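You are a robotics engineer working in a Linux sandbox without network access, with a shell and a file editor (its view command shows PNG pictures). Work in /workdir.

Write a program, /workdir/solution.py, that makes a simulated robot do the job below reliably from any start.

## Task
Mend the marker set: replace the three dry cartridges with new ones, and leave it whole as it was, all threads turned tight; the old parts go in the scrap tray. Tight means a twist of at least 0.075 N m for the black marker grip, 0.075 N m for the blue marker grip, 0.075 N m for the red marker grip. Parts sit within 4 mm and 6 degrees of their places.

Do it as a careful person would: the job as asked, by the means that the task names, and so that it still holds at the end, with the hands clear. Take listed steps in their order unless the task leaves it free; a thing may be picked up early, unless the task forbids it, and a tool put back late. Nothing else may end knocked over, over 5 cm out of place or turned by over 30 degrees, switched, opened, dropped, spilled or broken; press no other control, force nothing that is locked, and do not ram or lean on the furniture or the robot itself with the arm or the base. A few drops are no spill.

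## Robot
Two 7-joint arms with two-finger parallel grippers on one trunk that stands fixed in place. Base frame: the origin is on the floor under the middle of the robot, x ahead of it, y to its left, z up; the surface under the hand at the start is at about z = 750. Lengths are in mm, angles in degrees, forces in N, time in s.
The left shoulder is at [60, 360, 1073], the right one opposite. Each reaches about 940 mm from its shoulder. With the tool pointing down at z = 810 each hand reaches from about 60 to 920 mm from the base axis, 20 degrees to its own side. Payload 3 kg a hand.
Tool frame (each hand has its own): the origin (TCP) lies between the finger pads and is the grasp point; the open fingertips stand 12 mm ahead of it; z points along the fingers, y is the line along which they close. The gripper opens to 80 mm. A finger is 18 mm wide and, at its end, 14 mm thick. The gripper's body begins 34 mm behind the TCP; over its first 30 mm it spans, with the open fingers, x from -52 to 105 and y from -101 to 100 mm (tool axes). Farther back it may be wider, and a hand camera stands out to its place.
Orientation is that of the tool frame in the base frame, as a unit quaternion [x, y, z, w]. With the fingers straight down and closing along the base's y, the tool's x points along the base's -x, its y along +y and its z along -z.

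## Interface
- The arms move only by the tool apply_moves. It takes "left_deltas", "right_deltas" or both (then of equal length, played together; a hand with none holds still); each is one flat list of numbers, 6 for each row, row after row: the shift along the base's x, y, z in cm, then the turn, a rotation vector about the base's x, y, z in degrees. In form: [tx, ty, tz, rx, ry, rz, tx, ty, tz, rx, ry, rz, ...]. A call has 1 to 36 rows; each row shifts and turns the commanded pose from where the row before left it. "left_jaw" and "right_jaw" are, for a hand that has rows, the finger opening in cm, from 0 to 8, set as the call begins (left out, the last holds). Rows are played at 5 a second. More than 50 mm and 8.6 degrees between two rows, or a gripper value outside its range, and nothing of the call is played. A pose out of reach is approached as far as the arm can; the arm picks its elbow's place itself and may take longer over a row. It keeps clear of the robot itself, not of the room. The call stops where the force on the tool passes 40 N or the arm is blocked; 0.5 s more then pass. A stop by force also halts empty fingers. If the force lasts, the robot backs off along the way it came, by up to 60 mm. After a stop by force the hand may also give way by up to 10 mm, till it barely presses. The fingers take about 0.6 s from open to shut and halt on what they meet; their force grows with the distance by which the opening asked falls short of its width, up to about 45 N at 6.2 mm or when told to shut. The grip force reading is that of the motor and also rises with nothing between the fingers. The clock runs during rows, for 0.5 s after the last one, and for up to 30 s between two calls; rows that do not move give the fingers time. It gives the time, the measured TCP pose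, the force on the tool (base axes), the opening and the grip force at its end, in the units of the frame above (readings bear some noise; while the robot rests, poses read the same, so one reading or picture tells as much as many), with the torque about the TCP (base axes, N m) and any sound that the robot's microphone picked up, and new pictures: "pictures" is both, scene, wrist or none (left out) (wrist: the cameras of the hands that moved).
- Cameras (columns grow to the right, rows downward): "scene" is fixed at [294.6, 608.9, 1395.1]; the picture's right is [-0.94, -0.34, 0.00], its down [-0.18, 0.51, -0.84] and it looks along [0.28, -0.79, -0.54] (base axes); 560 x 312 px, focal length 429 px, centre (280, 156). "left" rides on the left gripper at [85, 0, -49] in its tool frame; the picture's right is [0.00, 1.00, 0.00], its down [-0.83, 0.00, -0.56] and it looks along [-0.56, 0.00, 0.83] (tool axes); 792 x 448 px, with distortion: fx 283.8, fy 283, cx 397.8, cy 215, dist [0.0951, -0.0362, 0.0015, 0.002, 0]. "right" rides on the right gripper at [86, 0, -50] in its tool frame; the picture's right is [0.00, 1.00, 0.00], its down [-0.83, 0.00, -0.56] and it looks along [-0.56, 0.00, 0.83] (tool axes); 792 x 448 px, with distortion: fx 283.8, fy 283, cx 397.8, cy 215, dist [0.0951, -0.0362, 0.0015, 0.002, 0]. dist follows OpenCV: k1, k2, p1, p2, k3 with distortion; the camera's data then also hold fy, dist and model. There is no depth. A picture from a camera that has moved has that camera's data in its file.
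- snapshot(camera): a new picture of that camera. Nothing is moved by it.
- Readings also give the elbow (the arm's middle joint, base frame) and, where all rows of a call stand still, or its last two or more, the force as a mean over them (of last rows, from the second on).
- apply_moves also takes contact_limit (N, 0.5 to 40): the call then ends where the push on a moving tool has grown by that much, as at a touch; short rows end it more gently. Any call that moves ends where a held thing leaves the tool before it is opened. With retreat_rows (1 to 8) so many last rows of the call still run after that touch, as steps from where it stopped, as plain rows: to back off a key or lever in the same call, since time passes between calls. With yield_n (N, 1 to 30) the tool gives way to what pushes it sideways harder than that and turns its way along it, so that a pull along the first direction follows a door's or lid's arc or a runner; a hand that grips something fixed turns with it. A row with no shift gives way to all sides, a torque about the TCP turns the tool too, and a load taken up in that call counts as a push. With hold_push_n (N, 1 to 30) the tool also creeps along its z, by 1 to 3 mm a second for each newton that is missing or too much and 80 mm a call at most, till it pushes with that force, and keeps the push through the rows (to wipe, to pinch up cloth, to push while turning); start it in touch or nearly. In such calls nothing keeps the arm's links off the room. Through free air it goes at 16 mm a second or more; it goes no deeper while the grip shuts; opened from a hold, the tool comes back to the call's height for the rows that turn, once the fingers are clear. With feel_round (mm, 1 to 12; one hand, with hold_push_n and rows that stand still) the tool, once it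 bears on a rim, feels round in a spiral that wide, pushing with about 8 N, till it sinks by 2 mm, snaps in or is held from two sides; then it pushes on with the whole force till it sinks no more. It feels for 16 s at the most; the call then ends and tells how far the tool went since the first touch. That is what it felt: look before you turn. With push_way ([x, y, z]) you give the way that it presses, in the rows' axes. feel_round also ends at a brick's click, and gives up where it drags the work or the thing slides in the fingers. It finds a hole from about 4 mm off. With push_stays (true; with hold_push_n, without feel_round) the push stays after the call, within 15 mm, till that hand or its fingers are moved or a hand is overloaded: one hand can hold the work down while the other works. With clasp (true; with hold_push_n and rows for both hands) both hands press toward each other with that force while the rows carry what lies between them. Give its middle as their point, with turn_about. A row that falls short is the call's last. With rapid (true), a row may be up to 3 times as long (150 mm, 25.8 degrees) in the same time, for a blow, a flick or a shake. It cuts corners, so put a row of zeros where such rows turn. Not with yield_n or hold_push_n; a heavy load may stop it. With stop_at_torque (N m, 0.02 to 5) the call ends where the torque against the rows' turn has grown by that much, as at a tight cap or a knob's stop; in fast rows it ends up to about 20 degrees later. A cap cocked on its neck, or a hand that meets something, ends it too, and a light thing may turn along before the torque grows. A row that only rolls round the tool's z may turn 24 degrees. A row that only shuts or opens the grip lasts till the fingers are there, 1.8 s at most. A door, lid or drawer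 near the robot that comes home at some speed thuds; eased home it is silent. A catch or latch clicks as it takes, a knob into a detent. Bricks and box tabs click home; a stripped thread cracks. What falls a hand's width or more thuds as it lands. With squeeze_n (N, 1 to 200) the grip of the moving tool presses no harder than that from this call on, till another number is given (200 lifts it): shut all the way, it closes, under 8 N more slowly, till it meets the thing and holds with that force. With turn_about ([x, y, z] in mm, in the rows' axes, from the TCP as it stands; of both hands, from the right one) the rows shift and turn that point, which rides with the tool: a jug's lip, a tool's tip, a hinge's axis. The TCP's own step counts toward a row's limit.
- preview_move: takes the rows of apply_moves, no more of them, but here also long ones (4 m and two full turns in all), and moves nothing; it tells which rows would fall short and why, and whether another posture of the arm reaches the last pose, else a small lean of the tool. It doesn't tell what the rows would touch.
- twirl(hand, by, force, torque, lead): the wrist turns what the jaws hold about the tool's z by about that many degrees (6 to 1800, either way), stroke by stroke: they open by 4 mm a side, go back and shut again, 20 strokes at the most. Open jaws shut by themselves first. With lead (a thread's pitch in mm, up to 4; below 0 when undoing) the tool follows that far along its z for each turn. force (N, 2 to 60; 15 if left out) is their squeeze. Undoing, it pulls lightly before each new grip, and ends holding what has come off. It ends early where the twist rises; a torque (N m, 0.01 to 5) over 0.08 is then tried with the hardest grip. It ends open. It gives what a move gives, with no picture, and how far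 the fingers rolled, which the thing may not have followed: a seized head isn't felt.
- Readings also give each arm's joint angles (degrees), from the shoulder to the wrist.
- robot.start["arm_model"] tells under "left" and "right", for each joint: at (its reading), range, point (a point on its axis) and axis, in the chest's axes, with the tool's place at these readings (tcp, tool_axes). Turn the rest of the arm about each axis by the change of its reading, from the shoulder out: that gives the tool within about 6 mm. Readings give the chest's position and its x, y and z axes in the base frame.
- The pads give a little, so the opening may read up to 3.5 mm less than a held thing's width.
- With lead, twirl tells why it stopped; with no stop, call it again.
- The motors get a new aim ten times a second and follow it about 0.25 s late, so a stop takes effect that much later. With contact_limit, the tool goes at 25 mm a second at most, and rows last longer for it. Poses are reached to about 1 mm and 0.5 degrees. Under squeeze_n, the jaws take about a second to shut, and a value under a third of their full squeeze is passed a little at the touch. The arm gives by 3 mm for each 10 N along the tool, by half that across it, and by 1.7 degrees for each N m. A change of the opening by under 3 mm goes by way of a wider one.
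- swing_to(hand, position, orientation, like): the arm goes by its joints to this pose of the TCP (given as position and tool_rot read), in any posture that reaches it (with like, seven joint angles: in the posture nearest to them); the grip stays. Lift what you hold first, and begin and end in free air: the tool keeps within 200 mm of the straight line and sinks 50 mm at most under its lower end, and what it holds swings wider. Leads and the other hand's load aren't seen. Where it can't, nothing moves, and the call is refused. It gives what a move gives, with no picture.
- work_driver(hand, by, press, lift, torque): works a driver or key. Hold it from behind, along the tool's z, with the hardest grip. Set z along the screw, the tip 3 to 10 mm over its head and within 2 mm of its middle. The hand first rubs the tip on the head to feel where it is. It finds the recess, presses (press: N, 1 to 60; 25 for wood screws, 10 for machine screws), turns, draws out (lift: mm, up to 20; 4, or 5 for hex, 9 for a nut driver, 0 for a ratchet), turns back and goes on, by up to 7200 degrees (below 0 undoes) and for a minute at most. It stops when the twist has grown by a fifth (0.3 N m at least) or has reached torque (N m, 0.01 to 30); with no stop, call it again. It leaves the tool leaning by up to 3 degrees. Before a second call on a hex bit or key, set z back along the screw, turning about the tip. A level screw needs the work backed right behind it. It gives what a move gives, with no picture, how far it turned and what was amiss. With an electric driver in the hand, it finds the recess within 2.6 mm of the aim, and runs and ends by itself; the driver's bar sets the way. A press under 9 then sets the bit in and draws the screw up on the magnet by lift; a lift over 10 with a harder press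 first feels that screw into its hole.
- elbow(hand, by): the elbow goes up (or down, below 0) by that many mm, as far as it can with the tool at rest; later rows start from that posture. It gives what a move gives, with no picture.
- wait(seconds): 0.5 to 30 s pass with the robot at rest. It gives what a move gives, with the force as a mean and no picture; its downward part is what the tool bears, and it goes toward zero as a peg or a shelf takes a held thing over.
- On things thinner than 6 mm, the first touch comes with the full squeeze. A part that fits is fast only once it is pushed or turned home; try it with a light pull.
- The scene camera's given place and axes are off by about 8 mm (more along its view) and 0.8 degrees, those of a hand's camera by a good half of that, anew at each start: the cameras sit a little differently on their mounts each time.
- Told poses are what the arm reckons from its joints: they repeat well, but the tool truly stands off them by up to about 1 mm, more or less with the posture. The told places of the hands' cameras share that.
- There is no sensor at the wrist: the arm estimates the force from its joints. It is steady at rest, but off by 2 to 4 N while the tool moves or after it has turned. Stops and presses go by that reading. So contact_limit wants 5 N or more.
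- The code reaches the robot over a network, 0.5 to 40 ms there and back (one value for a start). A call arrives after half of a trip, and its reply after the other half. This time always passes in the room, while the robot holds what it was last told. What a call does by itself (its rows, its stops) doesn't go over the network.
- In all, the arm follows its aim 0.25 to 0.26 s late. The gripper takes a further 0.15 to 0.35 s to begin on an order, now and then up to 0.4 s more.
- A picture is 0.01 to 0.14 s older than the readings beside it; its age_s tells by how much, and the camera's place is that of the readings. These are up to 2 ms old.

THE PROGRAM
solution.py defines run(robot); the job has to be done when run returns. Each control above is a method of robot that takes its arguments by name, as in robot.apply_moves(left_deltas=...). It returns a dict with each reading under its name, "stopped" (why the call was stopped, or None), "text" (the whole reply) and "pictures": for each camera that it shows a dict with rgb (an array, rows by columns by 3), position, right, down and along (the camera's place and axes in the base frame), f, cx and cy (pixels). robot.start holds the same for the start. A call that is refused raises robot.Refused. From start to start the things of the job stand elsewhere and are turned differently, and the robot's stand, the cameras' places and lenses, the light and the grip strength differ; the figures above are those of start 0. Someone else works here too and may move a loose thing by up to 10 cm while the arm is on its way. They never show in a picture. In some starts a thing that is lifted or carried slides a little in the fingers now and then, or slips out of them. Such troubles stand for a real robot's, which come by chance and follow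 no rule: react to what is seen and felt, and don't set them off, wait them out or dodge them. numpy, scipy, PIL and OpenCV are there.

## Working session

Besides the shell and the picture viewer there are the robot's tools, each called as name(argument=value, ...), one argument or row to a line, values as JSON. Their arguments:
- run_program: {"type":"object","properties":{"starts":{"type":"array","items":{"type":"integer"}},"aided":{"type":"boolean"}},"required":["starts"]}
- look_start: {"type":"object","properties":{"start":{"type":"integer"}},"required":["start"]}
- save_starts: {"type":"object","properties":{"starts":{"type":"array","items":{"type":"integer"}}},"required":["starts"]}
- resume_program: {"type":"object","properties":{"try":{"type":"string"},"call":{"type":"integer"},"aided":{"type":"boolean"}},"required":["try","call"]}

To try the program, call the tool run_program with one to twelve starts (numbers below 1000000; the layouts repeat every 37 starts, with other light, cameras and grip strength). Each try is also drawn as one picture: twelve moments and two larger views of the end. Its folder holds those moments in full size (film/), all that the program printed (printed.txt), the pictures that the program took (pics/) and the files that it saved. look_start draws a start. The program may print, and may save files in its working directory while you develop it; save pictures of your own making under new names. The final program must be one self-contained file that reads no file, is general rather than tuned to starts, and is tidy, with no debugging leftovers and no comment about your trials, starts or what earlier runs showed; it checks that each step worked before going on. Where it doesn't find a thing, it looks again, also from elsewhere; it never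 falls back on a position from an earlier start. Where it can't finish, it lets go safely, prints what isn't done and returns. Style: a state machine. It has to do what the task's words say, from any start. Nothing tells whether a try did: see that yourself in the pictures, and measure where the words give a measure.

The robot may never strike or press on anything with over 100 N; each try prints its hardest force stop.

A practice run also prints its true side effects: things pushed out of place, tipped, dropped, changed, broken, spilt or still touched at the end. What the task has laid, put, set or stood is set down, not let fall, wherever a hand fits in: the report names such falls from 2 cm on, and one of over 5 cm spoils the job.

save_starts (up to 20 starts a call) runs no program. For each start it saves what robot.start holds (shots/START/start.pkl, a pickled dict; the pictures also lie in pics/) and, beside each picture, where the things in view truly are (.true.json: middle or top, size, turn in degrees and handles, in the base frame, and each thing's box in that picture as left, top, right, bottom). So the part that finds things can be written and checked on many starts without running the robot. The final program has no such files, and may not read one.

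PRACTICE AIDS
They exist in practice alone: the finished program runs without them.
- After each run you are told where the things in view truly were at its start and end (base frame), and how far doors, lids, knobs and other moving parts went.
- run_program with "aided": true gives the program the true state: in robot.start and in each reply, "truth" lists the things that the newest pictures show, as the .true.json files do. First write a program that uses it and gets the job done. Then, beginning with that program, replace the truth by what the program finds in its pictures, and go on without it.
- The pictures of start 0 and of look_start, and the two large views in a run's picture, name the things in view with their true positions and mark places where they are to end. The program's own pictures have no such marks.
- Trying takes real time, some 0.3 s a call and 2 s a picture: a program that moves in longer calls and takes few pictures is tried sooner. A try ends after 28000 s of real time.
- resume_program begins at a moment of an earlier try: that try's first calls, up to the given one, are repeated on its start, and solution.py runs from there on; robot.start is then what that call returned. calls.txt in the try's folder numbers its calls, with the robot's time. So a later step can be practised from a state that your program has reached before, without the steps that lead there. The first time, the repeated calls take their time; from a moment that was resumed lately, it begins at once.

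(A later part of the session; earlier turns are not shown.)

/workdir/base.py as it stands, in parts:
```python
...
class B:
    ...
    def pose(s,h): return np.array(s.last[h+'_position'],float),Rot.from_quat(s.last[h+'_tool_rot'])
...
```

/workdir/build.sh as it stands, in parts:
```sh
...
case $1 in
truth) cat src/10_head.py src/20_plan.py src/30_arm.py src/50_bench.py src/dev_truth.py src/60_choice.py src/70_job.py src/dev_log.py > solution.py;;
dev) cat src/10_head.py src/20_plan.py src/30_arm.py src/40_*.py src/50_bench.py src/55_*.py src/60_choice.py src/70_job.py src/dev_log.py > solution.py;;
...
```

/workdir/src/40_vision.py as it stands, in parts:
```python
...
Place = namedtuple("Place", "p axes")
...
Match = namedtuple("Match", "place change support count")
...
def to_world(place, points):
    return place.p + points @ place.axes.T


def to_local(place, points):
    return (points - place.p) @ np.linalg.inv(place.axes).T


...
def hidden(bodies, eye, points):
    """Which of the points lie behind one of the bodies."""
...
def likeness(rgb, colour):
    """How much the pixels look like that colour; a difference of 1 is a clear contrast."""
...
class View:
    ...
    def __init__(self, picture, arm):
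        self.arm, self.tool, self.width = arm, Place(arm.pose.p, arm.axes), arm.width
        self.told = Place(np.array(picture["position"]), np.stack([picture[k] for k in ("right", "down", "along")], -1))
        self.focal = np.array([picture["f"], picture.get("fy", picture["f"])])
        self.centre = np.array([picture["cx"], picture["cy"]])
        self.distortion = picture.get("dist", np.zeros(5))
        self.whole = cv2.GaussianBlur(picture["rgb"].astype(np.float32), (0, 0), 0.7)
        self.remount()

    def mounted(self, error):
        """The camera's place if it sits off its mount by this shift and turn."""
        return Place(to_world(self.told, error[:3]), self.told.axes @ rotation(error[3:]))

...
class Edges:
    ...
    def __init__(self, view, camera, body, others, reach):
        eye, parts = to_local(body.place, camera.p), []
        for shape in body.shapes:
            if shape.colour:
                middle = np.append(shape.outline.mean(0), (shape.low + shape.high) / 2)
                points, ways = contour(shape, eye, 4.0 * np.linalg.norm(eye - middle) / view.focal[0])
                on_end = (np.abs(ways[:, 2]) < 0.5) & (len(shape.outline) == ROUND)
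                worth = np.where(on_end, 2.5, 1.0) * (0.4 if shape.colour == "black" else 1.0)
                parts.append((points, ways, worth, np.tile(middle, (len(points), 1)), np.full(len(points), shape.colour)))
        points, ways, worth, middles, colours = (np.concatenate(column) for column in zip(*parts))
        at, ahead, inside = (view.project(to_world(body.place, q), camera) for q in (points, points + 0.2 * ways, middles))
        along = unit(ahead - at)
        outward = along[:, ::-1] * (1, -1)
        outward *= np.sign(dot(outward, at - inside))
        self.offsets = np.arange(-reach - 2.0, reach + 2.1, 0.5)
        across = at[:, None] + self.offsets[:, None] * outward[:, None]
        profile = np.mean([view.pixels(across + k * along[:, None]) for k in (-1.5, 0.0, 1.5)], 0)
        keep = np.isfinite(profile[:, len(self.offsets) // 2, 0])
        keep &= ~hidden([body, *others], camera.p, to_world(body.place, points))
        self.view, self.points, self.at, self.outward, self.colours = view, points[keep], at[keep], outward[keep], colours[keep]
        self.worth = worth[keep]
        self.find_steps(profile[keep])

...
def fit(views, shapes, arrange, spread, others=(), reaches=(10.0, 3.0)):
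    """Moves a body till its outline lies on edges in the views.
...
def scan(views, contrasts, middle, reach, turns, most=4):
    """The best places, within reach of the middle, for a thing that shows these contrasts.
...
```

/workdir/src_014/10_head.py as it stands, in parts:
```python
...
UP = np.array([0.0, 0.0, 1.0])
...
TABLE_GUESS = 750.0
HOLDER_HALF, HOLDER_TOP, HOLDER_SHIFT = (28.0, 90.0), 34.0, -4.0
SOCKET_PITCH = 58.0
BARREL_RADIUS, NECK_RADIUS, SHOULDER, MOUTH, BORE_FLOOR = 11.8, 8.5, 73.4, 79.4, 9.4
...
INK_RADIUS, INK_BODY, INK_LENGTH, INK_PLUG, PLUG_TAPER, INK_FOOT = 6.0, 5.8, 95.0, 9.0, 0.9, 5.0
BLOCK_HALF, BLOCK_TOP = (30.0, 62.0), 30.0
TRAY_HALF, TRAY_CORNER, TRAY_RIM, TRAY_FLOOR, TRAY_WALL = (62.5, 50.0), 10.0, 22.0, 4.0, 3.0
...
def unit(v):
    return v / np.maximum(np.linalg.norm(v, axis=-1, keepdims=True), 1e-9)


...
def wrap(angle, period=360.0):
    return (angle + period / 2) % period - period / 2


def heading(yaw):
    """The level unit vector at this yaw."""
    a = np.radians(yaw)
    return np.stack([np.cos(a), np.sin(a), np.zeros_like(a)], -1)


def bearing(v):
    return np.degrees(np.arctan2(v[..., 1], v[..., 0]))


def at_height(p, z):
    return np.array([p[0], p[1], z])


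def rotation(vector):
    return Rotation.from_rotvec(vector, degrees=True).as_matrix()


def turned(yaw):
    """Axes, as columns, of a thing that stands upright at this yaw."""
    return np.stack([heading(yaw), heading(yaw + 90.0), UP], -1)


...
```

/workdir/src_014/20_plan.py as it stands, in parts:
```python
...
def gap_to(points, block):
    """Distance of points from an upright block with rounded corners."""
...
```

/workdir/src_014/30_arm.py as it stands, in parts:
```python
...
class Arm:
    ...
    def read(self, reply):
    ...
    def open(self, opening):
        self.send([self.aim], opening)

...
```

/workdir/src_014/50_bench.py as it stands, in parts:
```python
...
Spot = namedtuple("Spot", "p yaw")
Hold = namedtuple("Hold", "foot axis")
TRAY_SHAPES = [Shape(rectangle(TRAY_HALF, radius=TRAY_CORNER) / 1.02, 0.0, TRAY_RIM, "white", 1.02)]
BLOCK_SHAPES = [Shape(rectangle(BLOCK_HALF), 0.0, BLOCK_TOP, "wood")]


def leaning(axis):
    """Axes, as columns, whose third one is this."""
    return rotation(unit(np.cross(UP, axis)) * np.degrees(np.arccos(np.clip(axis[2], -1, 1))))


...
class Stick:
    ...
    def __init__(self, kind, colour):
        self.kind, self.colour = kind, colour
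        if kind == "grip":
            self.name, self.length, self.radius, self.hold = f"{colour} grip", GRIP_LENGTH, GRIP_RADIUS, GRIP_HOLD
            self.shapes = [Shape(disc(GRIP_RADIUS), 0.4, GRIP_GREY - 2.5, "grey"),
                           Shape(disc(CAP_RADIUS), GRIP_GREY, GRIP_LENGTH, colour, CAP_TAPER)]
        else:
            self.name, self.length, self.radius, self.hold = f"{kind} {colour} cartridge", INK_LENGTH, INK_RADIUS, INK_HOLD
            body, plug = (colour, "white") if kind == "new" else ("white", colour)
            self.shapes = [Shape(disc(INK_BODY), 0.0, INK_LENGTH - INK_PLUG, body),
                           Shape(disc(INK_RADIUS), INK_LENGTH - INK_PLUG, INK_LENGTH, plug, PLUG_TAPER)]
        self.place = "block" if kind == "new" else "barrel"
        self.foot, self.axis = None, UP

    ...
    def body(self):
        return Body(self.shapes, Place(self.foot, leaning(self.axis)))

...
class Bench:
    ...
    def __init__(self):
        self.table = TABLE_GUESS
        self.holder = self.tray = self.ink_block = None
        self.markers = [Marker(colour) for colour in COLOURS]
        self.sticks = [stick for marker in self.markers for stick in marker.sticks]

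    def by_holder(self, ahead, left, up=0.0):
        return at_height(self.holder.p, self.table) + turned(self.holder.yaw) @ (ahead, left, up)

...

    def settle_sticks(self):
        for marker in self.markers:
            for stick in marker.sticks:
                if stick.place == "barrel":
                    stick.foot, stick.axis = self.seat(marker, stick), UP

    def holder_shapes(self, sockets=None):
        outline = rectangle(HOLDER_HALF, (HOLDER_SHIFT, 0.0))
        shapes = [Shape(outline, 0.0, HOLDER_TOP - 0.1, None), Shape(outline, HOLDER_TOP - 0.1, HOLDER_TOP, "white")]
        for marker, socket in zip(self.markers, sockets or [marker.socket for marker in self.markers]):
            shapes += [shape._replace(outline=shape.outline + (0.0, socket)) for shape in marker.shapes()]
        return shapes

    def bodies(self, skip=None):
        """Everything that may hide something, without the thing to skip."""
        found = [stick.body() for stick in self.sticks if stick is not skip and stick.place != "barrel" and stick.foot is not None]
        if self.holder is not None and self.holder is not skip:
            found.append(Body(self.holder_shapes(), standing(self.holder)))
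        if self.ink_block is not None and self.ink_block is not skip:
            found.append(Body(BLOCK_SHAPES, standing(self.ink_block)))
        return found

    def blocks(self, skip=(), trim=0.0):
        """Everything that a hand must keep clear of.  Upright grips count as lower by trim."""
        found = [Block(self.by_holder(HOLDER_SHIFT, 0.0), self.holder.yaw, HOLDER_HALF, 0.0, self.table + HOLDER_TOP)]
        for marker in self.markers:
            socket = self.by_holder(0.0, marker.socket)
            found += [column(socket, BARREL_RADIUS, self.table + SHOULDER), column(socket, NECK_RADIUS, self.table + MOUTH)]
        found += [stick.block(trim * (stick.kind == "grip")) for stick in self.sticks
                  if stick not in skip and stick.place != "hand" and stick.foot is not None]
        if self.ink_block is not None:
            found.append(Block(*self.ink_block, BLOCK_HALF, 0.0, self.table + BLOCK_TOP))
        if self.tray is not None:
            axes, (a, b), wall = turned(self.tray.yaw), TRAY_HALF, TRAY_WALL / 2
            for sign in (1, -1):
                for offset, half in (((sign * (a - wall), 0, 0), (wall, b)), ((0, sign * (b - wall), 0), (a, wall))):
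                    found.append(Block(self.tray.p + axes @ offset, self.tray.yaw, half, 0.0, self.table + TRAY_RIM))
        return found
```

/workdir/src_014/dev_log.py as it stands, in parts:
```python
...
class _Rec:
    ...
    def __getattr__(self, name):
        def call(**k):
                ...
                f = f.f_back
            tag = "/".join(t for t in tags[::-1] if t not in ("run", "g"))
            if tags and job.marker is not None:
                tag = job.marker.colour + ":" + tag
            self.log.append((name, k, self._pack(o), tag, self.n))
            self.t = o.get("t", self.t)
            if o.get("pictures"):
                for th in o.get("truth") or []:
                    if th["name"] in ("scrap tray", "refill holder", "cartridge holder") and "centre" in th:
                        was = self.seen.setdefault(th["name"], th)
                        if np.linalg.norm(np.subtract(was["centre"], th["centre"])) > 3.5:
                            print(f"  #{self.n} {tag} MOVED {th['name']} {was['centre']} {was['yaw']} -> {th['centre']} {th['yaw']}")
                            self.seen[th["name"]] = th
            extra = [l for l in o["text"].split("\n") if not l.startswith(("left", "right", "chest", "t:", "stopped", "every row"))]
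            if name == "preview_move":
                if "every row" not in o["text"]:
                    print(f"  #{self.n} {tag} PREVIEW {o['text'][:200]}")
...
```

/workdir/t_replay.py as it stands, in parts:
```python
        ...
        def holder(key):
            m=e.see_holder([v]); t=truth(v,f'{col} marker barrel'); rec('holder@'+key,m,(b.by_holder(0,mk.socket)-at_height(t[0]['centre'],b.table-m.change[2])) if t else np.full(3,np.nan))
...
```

```bash
cd /workdir && python3 - <<'E'
def sub(p,a,b,n=1):
    s=open(p).read(); assert s.count(a)>=1,(p,a); open(p,'w').write(s.replace(a,b))
sub('src/40_vision.py',"self.arm, self.tool, self.width = arm, Place(arm.pose.p, arm.axes), arm.width","self.arm, self.tool, self.width, self.load = arm, Place(arm.pose.p, arm.axes), arm.width, []")
sub('src/40_vision.py',"keep &= ~hidden([body, *others], camera.p","keep &= ~hidden([body, *others, *view.load], camera.p")
sub('src/50_bench.py','''        found = [stick.body() for stick in self.sticks if stick is not skip and stick.place != "barrel" and stick.foot is not None]''',
'''        found = [stick.body() for stick in self.sticks if stick is not skip and stick.place in ("block", "table", "tray")]''')
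sub('src/50_bench.py','''                  if stick not in skip and stick.place != "hand" and stick.foot is not None]''','''                  if stick not in skip and stick.place not in ("hand", "lost")]''')
sub('src/50_bench.py','''self.place = "block" if kind == "new" else "barrel"''','''self.place = "lost" if kind == "new" else "barrel"''')
sub('src/50_bench.py','''        self.holder = self.tray = self.ink_block = None
''','''        self.holder = self.tray = self.ink_block = self.table_map = None
''')
sub('src/50_bench.py','''Hold = namedtuple("Hold", "foot axis")
''','''Hold = namedtuple("Hold", "foot axis")
TableMap = namedtuple("TableMap", "corner room")
MAP_STEP = 3.0
''')
sub('src/50_bench.py','''    def settle_sticks(self):''','''    def bare_round(self, points):
        """How far the table is bare round each of the points."""
        corner, room = self.table_map
        cells = np.clip(np.round((points - corner)[..., :2] / MAP_STEP).astype(int), 0, len(room) - 1)
        return room[cells[..., 0], cells[..., 1]]

    def settle_sticks(self):''')
E
cat > src/55_eyes.py <<'E'


# ------------------------------------------------------------------------------------------------- finding the things

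WORK_AREA, WORK_REACH, MOVE_REACH = np.array([620.0, 0.0, TABLE_GUESS]), 420.0, 300.0
WIDE = (16.0, 6.0, 3.0)
ALL_ORDERS = tuple(permutations((-SOCKET_PITCH, 0.0, SOCKET_PITCH)))
NO_MATCH = Match(None, None, 0.0, 0.0)


def round_contrasts(shapes, lowest=0.0):
    """What a stack of round shapes looks like: each one against what is beside it, and against the next one."""
    contrasts, bands = [], []
    for shape in shapes:
        colour, low = shape.colour.replace("grey", "white"), max(shape.low, lowest)
        heights = np.linspace(low, shape.high, 3 + int((shape.high - low) / 25))[1:-1]
        beside = 1.5 * (np.abs(shape.outline).max() + 2.0) * heading(np.arange(0, 360, 90))
        contrasts += [(colour, z * UP, z * UP + side) for z in heights for side in beside]
        bands.append((colour, heights * UP[:, None]))
    for (lower, below), (upper, above) in zip(bands, bands[1:]):
        contrasts += [(lower, below[:, -1], above[:, 0]), (upper, above[:, 0], below[:, -1])] * 3
    return contrasts


def flat_contrasts(half, height, colour):
    """What the top of a box looks like: just inside its sides against just outside."""
    contrasts = []
    for out, along in (((1, 0), (0, 1)), ((-1, 0), (0, 1)), ((0, 1), (1, 0)), ((0, -1), (1, 0))):
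        for share in (-0.7, -0.25, 0.25, 0.7):
            point = np.append(half * (out + share * np.array(along)), height)
            contrasts.append((colour, point - 7.0 * np.append(out, 0), point + 9.0 * np.append(out, 0)))
    return contrasts


def best_match(matches):
    return max(matches, key=lambda match: match.support, default=NO_MATCH)


def is_good(match, support=0.42, count=25.0):
    return match.support > support and match.count > count


def median_of(layers):
    """The median over the first axis, without NaNs; NaN where there is no value."""
    return np.ma.median(np.ma.masked_invalid(layers), axis=0).filled(np.nan)


class Eyes:
    """Keeps the bench up to date from pictures.  To see is to look at the known place, to search is to look round."""

    def __init__(self, bench):
        self.bench = bench

    def spot(self, match):
        return Spot(at_height(match.place.p, self.bench.table), bearing(match.place.axes[:, 0]))

    def fit_flat(self, views, shapes, spot, others=(), slack=1.0, reaches=(12.0, 3.0)):
        def arrange(change):
            return Place(spot.p + change[:3], turned(spot.yaw + change[3])), [view.camera for view in views]

        return fit(views, shapes, arrange, (4.0, 4.0, slack, 2.0), others, reaches)

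    def fit_stick(self, views, stick, place, spread=(4.0, 4.0, 0.7, 5.0, 1.0)):
        """An upright stick may shift; one that lies may also turn, and rest with one end on something."""
        lying, others = place.axes[2, 2] < 0.95, self.bench.bodies(skip=stick)
        middle, level = to_world(place, stick.length / 2 * UP), unit(np.cross(UP, place.axes[:, 2]))

        def arrange(change):
            axes = rotation(change[3] * UP + change[4] * level) @ place.axes if lying else place.axes
            return Place(middle + change[:3] - stick.length / 2 * axes[:, 2], axes), [view.camera for view in views]

        return fit(views, stick.shapes, arrange, spread[:5 if lying else 3], others)

    # ---- the holder with the markers, and the table

    def holder_in(self, view, orders):
        """The best match of the holder, with the markers' sockets, that agrees with a red and a blue marker."""
        bench, found, matches = self.bench, [], []
        area = (bench.holder.p, MOVE_REACH) if bench.holder else (WORK_AREA, WORK_REACH)
        for marker in bench.markers[:2]:
            barrel, _, *above = marker.shapes()
            shapes = [barrel] + above[:2] * (marker.grip.place == "barrel")
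            found.append(scan([view], round_contrasts(shapes, HOLDER_TOP), *area, [np.eye(3)]))
        for (_, red), (_, blue) in product(*found):
            yaw = wrap(bearing(blue.p - red.p) - 90.0, 180.0)
            left = heading(yaw + 90.0)
            for sockets in orders:
                if abs((blue.p - red.p) @ left - (sockets[1] - sockets[0])) < 10.0:
                    spot = Spot((red.p + blue.p - (sockets[0] + sockets[1]) * left) / 2, yaw)
                    matches.append((self.fit_flat([view], bench.holder_shapes(sockets), spot, slack=10.0, reaches=WIDE), sockets))
        return max((pair for pair in matches if is_good(pair[0], 0.45, 60.0)), key=lambda pair: pair[0].support, default=None)

    def search_holder(self, views, orders=ALL_ORDERS):
        """Gives the views that agree on the order of the markers, each with the holder's place as it shows there."""
        found = [(view, *pair) for view in views if (pair := self.holder_in(view, orders))]
        if not found:
            return []
        order = max(orders, key=lambda o: sum(match.support for _, match, sockets in found if sockets == o))
        found = [(view, match) for view, match, sockets in found if sockets == order]
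        for marker, socket in zip(self.bench.markers, order):
            marker.socket = socket
        self.set_holder(best_match(match for _, match in found))
        return found

    def set_holder(self, match):
        self.bench.holder = self.spot(match)
        self.bench.settle_sticks()

    def calibrate(self, arm, views):
        """Learns how the hand's camera sits, and the table's height, from views of the holder from several sides."""
        bench, found = self.bench, self.search_holder(views)
        if len(found) < 2:
            return False
        yaw, spread = bench.holder.yaw, np.array([8.0, 8.0, 3.0, 4.0, 4.0, 9.0])
        terms = np.vstack([np.hstack([np.eye(3), -view.told.axes]) for view, _ in found])
        gaps = np.concatenate([match.place.p - bench.holder.p for _, match in found])
        rough = np.linalg.solve(terms.T @ terms + np.diag(spread ** -2), terms.T @ gaps)

        def error(change):
            return np.append(rough[3:] + change[3:6], change[6:9])

        def arrange(change):
            return Place(bench.holder.p + rough[:3] + change[:3], turned(yaw + change[9])), [v.mounted(error(change)) for v in views]

        match = fit(views, bench.holder_shapes(), arrange, (*spread, 0.6, 0.6, 0.6, 3.0), reaches=WIDE)
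        if not is_good(match, 0.65):
            return False
        arm.camera_error, bench.table = error(match.change), match.place.p[2]
        self.set_holder(match)
        return True

    def see_holder(self, views):
        bench = self.bench
        match = self.fit_flat(views, bench.holder_shapes(), bench.holder, bench.bodies(skip=bench.holder))
        if is_good(match, 0.45, 100.0):
            self.set_holder(match)
        return is_good(match, 0.45, 100.0)

    def map_table(self, views):
        """Marks as bare where the table looks, in most views, as it does round the holder."""
        bench, line = self.bench, np.arange(-MOVE_REACH, MOVE_REACH, MAP_STEP)
        points = bench.by_holder(0.0, 0.0) + np.stack([*np.meshgrid(line, line, indexing="ij"), np.zeros((len(line),) * 2)], -1)
        ring = np.abs(gap_to(points, bench.blocks()[0]) - 20.0) < 10.0
        layers, bodies = [], bench.bodies()
        for view in views:
            colours = np.log(view.colours(points) + 5.0)
            colours[ring] = np.where(hidden(bodies, view.camera.p, points[ring])[:, None], np.nan, colours[ring])
            layers.append(colours - median_of(colours[ring]))
        look = cv2.blur(np.nan_to_num(median_of(layers), nan=9.0), (3, 3))
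        bare = ((np.abs(look[..., 0] - look[..., 2]) < 0.1) & (np.abs(look.mean(-1)) < 0.6)).astype(np.uint8)
        bare = cv2.medianBlur(bare, 5)
        _, patches = cv2.connectedComponents(bare)
        table = patches == np.argmax(np.bincount(patches[ring], bare[ring]))
        room = cv2.distanceTransform(np.pad(table[1:-1, 1:-1], 1).astype(np.uint8), cv2.DIST_L2, 5)
        bench.table_map = TableMap(points[0, 0], MAP_STEP * room)

    def shows_cartridge(self, view, marker):
        """Whether the white body of a dry cartridge shows over the barrel's mouth."""
        foot = at_height(view.tool.p, self.bench.table)
        front = unit(at_height(view.camera.p - foot, 0.0))

        def whiteness(radius, heights):
            points = [foot + radius * front + side * np.cross(UP, front) + z * UP for z in heights for side in (-2, 0, 2)]
            return np.median(likeness(view.colours(np.array(points)), "white"))

        return whiteness(INK_BODY, MOUTH + np.array([3, 4, 5])) - whiteness(BARREL_RADIUS, (50, 56, 62)) > 1.0

    # ---- the tray and the block of new cartridges

    def search_flat(self, views, shapes, contrasts, others):
        turns = [turned(yaw) for yaw in np.arange(-90.0, 90.0, 10.0)]
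        guesses = scan(views, contrasts, self.bench.by_holder(60.0, 0.0), MOVE_REACH, turns)
        return best_match(self.fit_flat(views, shapes, Spot(place.p, bearing(place.axes[:, 0])), others, reaches=WIDE)
                          for _, place in guesses)

    def carry_along(self, place, old, new):
        """Moves the sticks in this place as their tray or block has moved."""
        turn = turned(wrap(new.yaw - old.yaw, 180.0))
        for stick in self.bench.sticks:
            if stick.place == place:
                stick.foot, stick.axis = new.p + turn @ (stick.foot - old.p), turn @ stick.axis

    def see_tray(self, views, search=False):
        bench = self.bench
        match = self.fit_flat(views, TRAY_SHAPES, bench.tray, bench.bodies()) if bench.tray else NO_MATCH
        if search and not is_good(match, 0.62):
            match = self.search_flat(views, TRAY_SHAPES, flat_contrasts(TRAY_HALF, TRAY_RIM, "white"), bench.bodies())
        if is_good(match, 0.62):
            self.carry_along("tray", bench.tray or self.spot(match), self.spot(match))
            bench.tray = self.spot(match)
        return is_good(match, 0.62)

    def see_block(self, views, search=False):
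        bench = self.bench
        others = bench.bodies(skip=bench.ink_block)
        match = self.fit_flat(views, BLOCK_SHAPES, bench.ink_block, others) if bench.ink_block else NO_MATCH
        if search and not is_good(match, 0.5):
            match = best_match([match, self.search_flat(views, BLOCK_SHAPES, flat_contrasts(BLOCK_HALF, BLOCK_TOP, "wood"), others)])
        if is_good(match, 0.35):
            self.carry_along("block", bench.ink_block or self.spot(match), self.spot(match))
            bench.ink_block = self.spot(match)
        return is_good(match, 0.35)

    # ---- grips and cartridges

    def is_free(self, stick, match):
        """Whether no other stick is known to be where the match puts this one."""
        own = to_world(match.place, np.linspace(0.15, 0.85, 8)[:, None] * stick.length * UP)
        for other in self.bench.sticks:
            if other is not stick and other.place not in ("hand", "lost") and (other.kind == "grip") == (stick.kind == "grip"):
                along = np.clip((own - other.foot) @ other.axis, 0.0, other.length)
                if np.median(np.linalg.norm(own - other.foot - along[:, None] * other.axis, axis=1)) < 1.3 * stick.radius:
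                    return False
        return True

    def search_upright(self, views, stick, middle, reach, lowest=0.0):
        guesses = scan(views, round_contrasts(stick.shapes, lowest), middle, reach, [np.eye(3)])
        matches = (self.fit_stick(views, stick, place) for _, place in guesses)
        return best_match(match for match in matches if self.is_free(stick, match))

    def search_lying(self, views, stick, middle, reach):
        half = stick.length / 2 * UP
        contrasts = [(colour, a - half, b - half) for colour, a, b in round_contrasts(stick.shapes)]
        guesses = scan(views, contrasts, middle + stick.radius * UP, reach, [leaning(way) for way in heading(np.arange(0.0, 360.0, 8.0))])
        matches = (self.fit_stick(views, stick, place._replace(p=to_world(place, -half))) for _, place in guesses)
        return best_match(match for match in matches if self.is_free(stick, match))

    def search_in_block(self, views, stick):
        return self.search_upright(views, stick, self.bench.ink_block.p + INK_FOOT * UP, 65.0, BLOCK_TOP - INK_FOOT)

    def search_in_tray(self, views, stick):
        return self.search_lying(views, stick, self.bench.tray.p + TRAY_FLOOR * UP, 45.0)

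    def note(self, stick, match, place):
        if is_good(match):
            stick.foot, stick.axis, stick.place = match.place.p, match.place.axes[:, 2], place
        return is_good(match)

    def see_stick(self, views, stick):
        """Refreshes the place of the stick, and of what it stands in; False if it is not there."""
        if stick.place == "barrel" and self.see_holder(views) and stick.kind == "dry":
            return True
        if stick.place == "block" and not self.see_block(views):
            return False
        if stick.place == "tray":
            return self.see_tray(views) and self.note(stick, self.search_in_tray(views, stick), "tray")
        return self.note(stick, self.fit_stick(views, stick, stick.body().place), stick.place)

    def search_stick(self, views, stick):
        """Looks for a loose stick wherever it may have got to."""
        bench = self.bench
        found = [(self.search_lying(views, stick, bench.by_holder(40.0, 0.0), MOVE_REACH), "table")]
        if stick.kind == "grip":
            found.append((self.search_upright(views, stick, bench.by_holder(40.0, 0.0), MOVE_REACH), "table"))
        return self.note(stick, *max(found, key=lambda pair: pair[0].support))

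    def search_all(self, views):
        """Finds anew whatever is not where it was; gives the names of the things that do not show."""
        bench, missing = self.bench, []
        order = tuple(marker.socket for marker in bench.markers)
        if not (self.see_holder(views) or self.search_holder(views, [order]) and self.see_holder(views)):
            missing.append("holder")
        if not self.see_tray(views, search=True):
            missing.append("scrap tray")
        block_shows = self.see_block(views, search=True)
        for stick in bench.sticks:
            if stick.place == "lost" or stick.place in ("block", "table") and not self.see_stick(views, stick):
                stick.place = "lost"
                in_block = stick.kind == "new" and block_shows and self.note(stick, self.search_in_block(views, stick), "block")
                if not (in_block or self.search_stick(views, stick)):
                    missing.append(stick.name)
        return missing

    # ---- what a hand holds

    def fit_held(self, view, stick, hold):
        """The stick can shift along the pads and turn between them.  Blur may make it look thicker or thinner."""
        def arrange(change):
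            turn, swell = view.tool.axes @ rotation((change[4], change[3], 0.0)), 1.0 + change[5] / stick.radius
            return Place(view.tool.p + turn @ (hold.foot + change[:3]), leaning(turn @ hold.axis) * (swell, swell, 1.0)), [view.camera]

        return fit([view], stick.shapes, arrange, (1.2, 0.5, 3.0, 3.0, 0.7, 0.25), reaches=(8.0, 3.0))

    def see_held(self, view, stick, hold):
        """How the stick sits in the fingers.  A hold far from the expected one has to fit clearly better."""
        best = first = self.fit_held(view, stick, hold)
        if first.support < 0.8:
            for slide, turn in product((0, -4, 4, -8, 8, 12, 16), (0, -5, 5, -10, 10, -17, 17)):
                axes = rotation((0.0, turn, 0.0))
                match = self.fit_held(view, stick, Hold(axes @ (hold.foot - slide * hold.axis), axes @ hold.axis))
                shown = min(1.0, match.count / (0.8 * first.count + 1.0))
                best = best_match([best, match._replace(support=match.support * shown - 0.08 - 0.005 * (abs(slide) + abs(turn) / 2))])
        if not is_good(best, 0.3):
            return hold
        return Hold(to_local(view.tool, best.place.p), best.place.axes[:, 2] @ view.tool.axes)
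E
```

```text
(no output)
```

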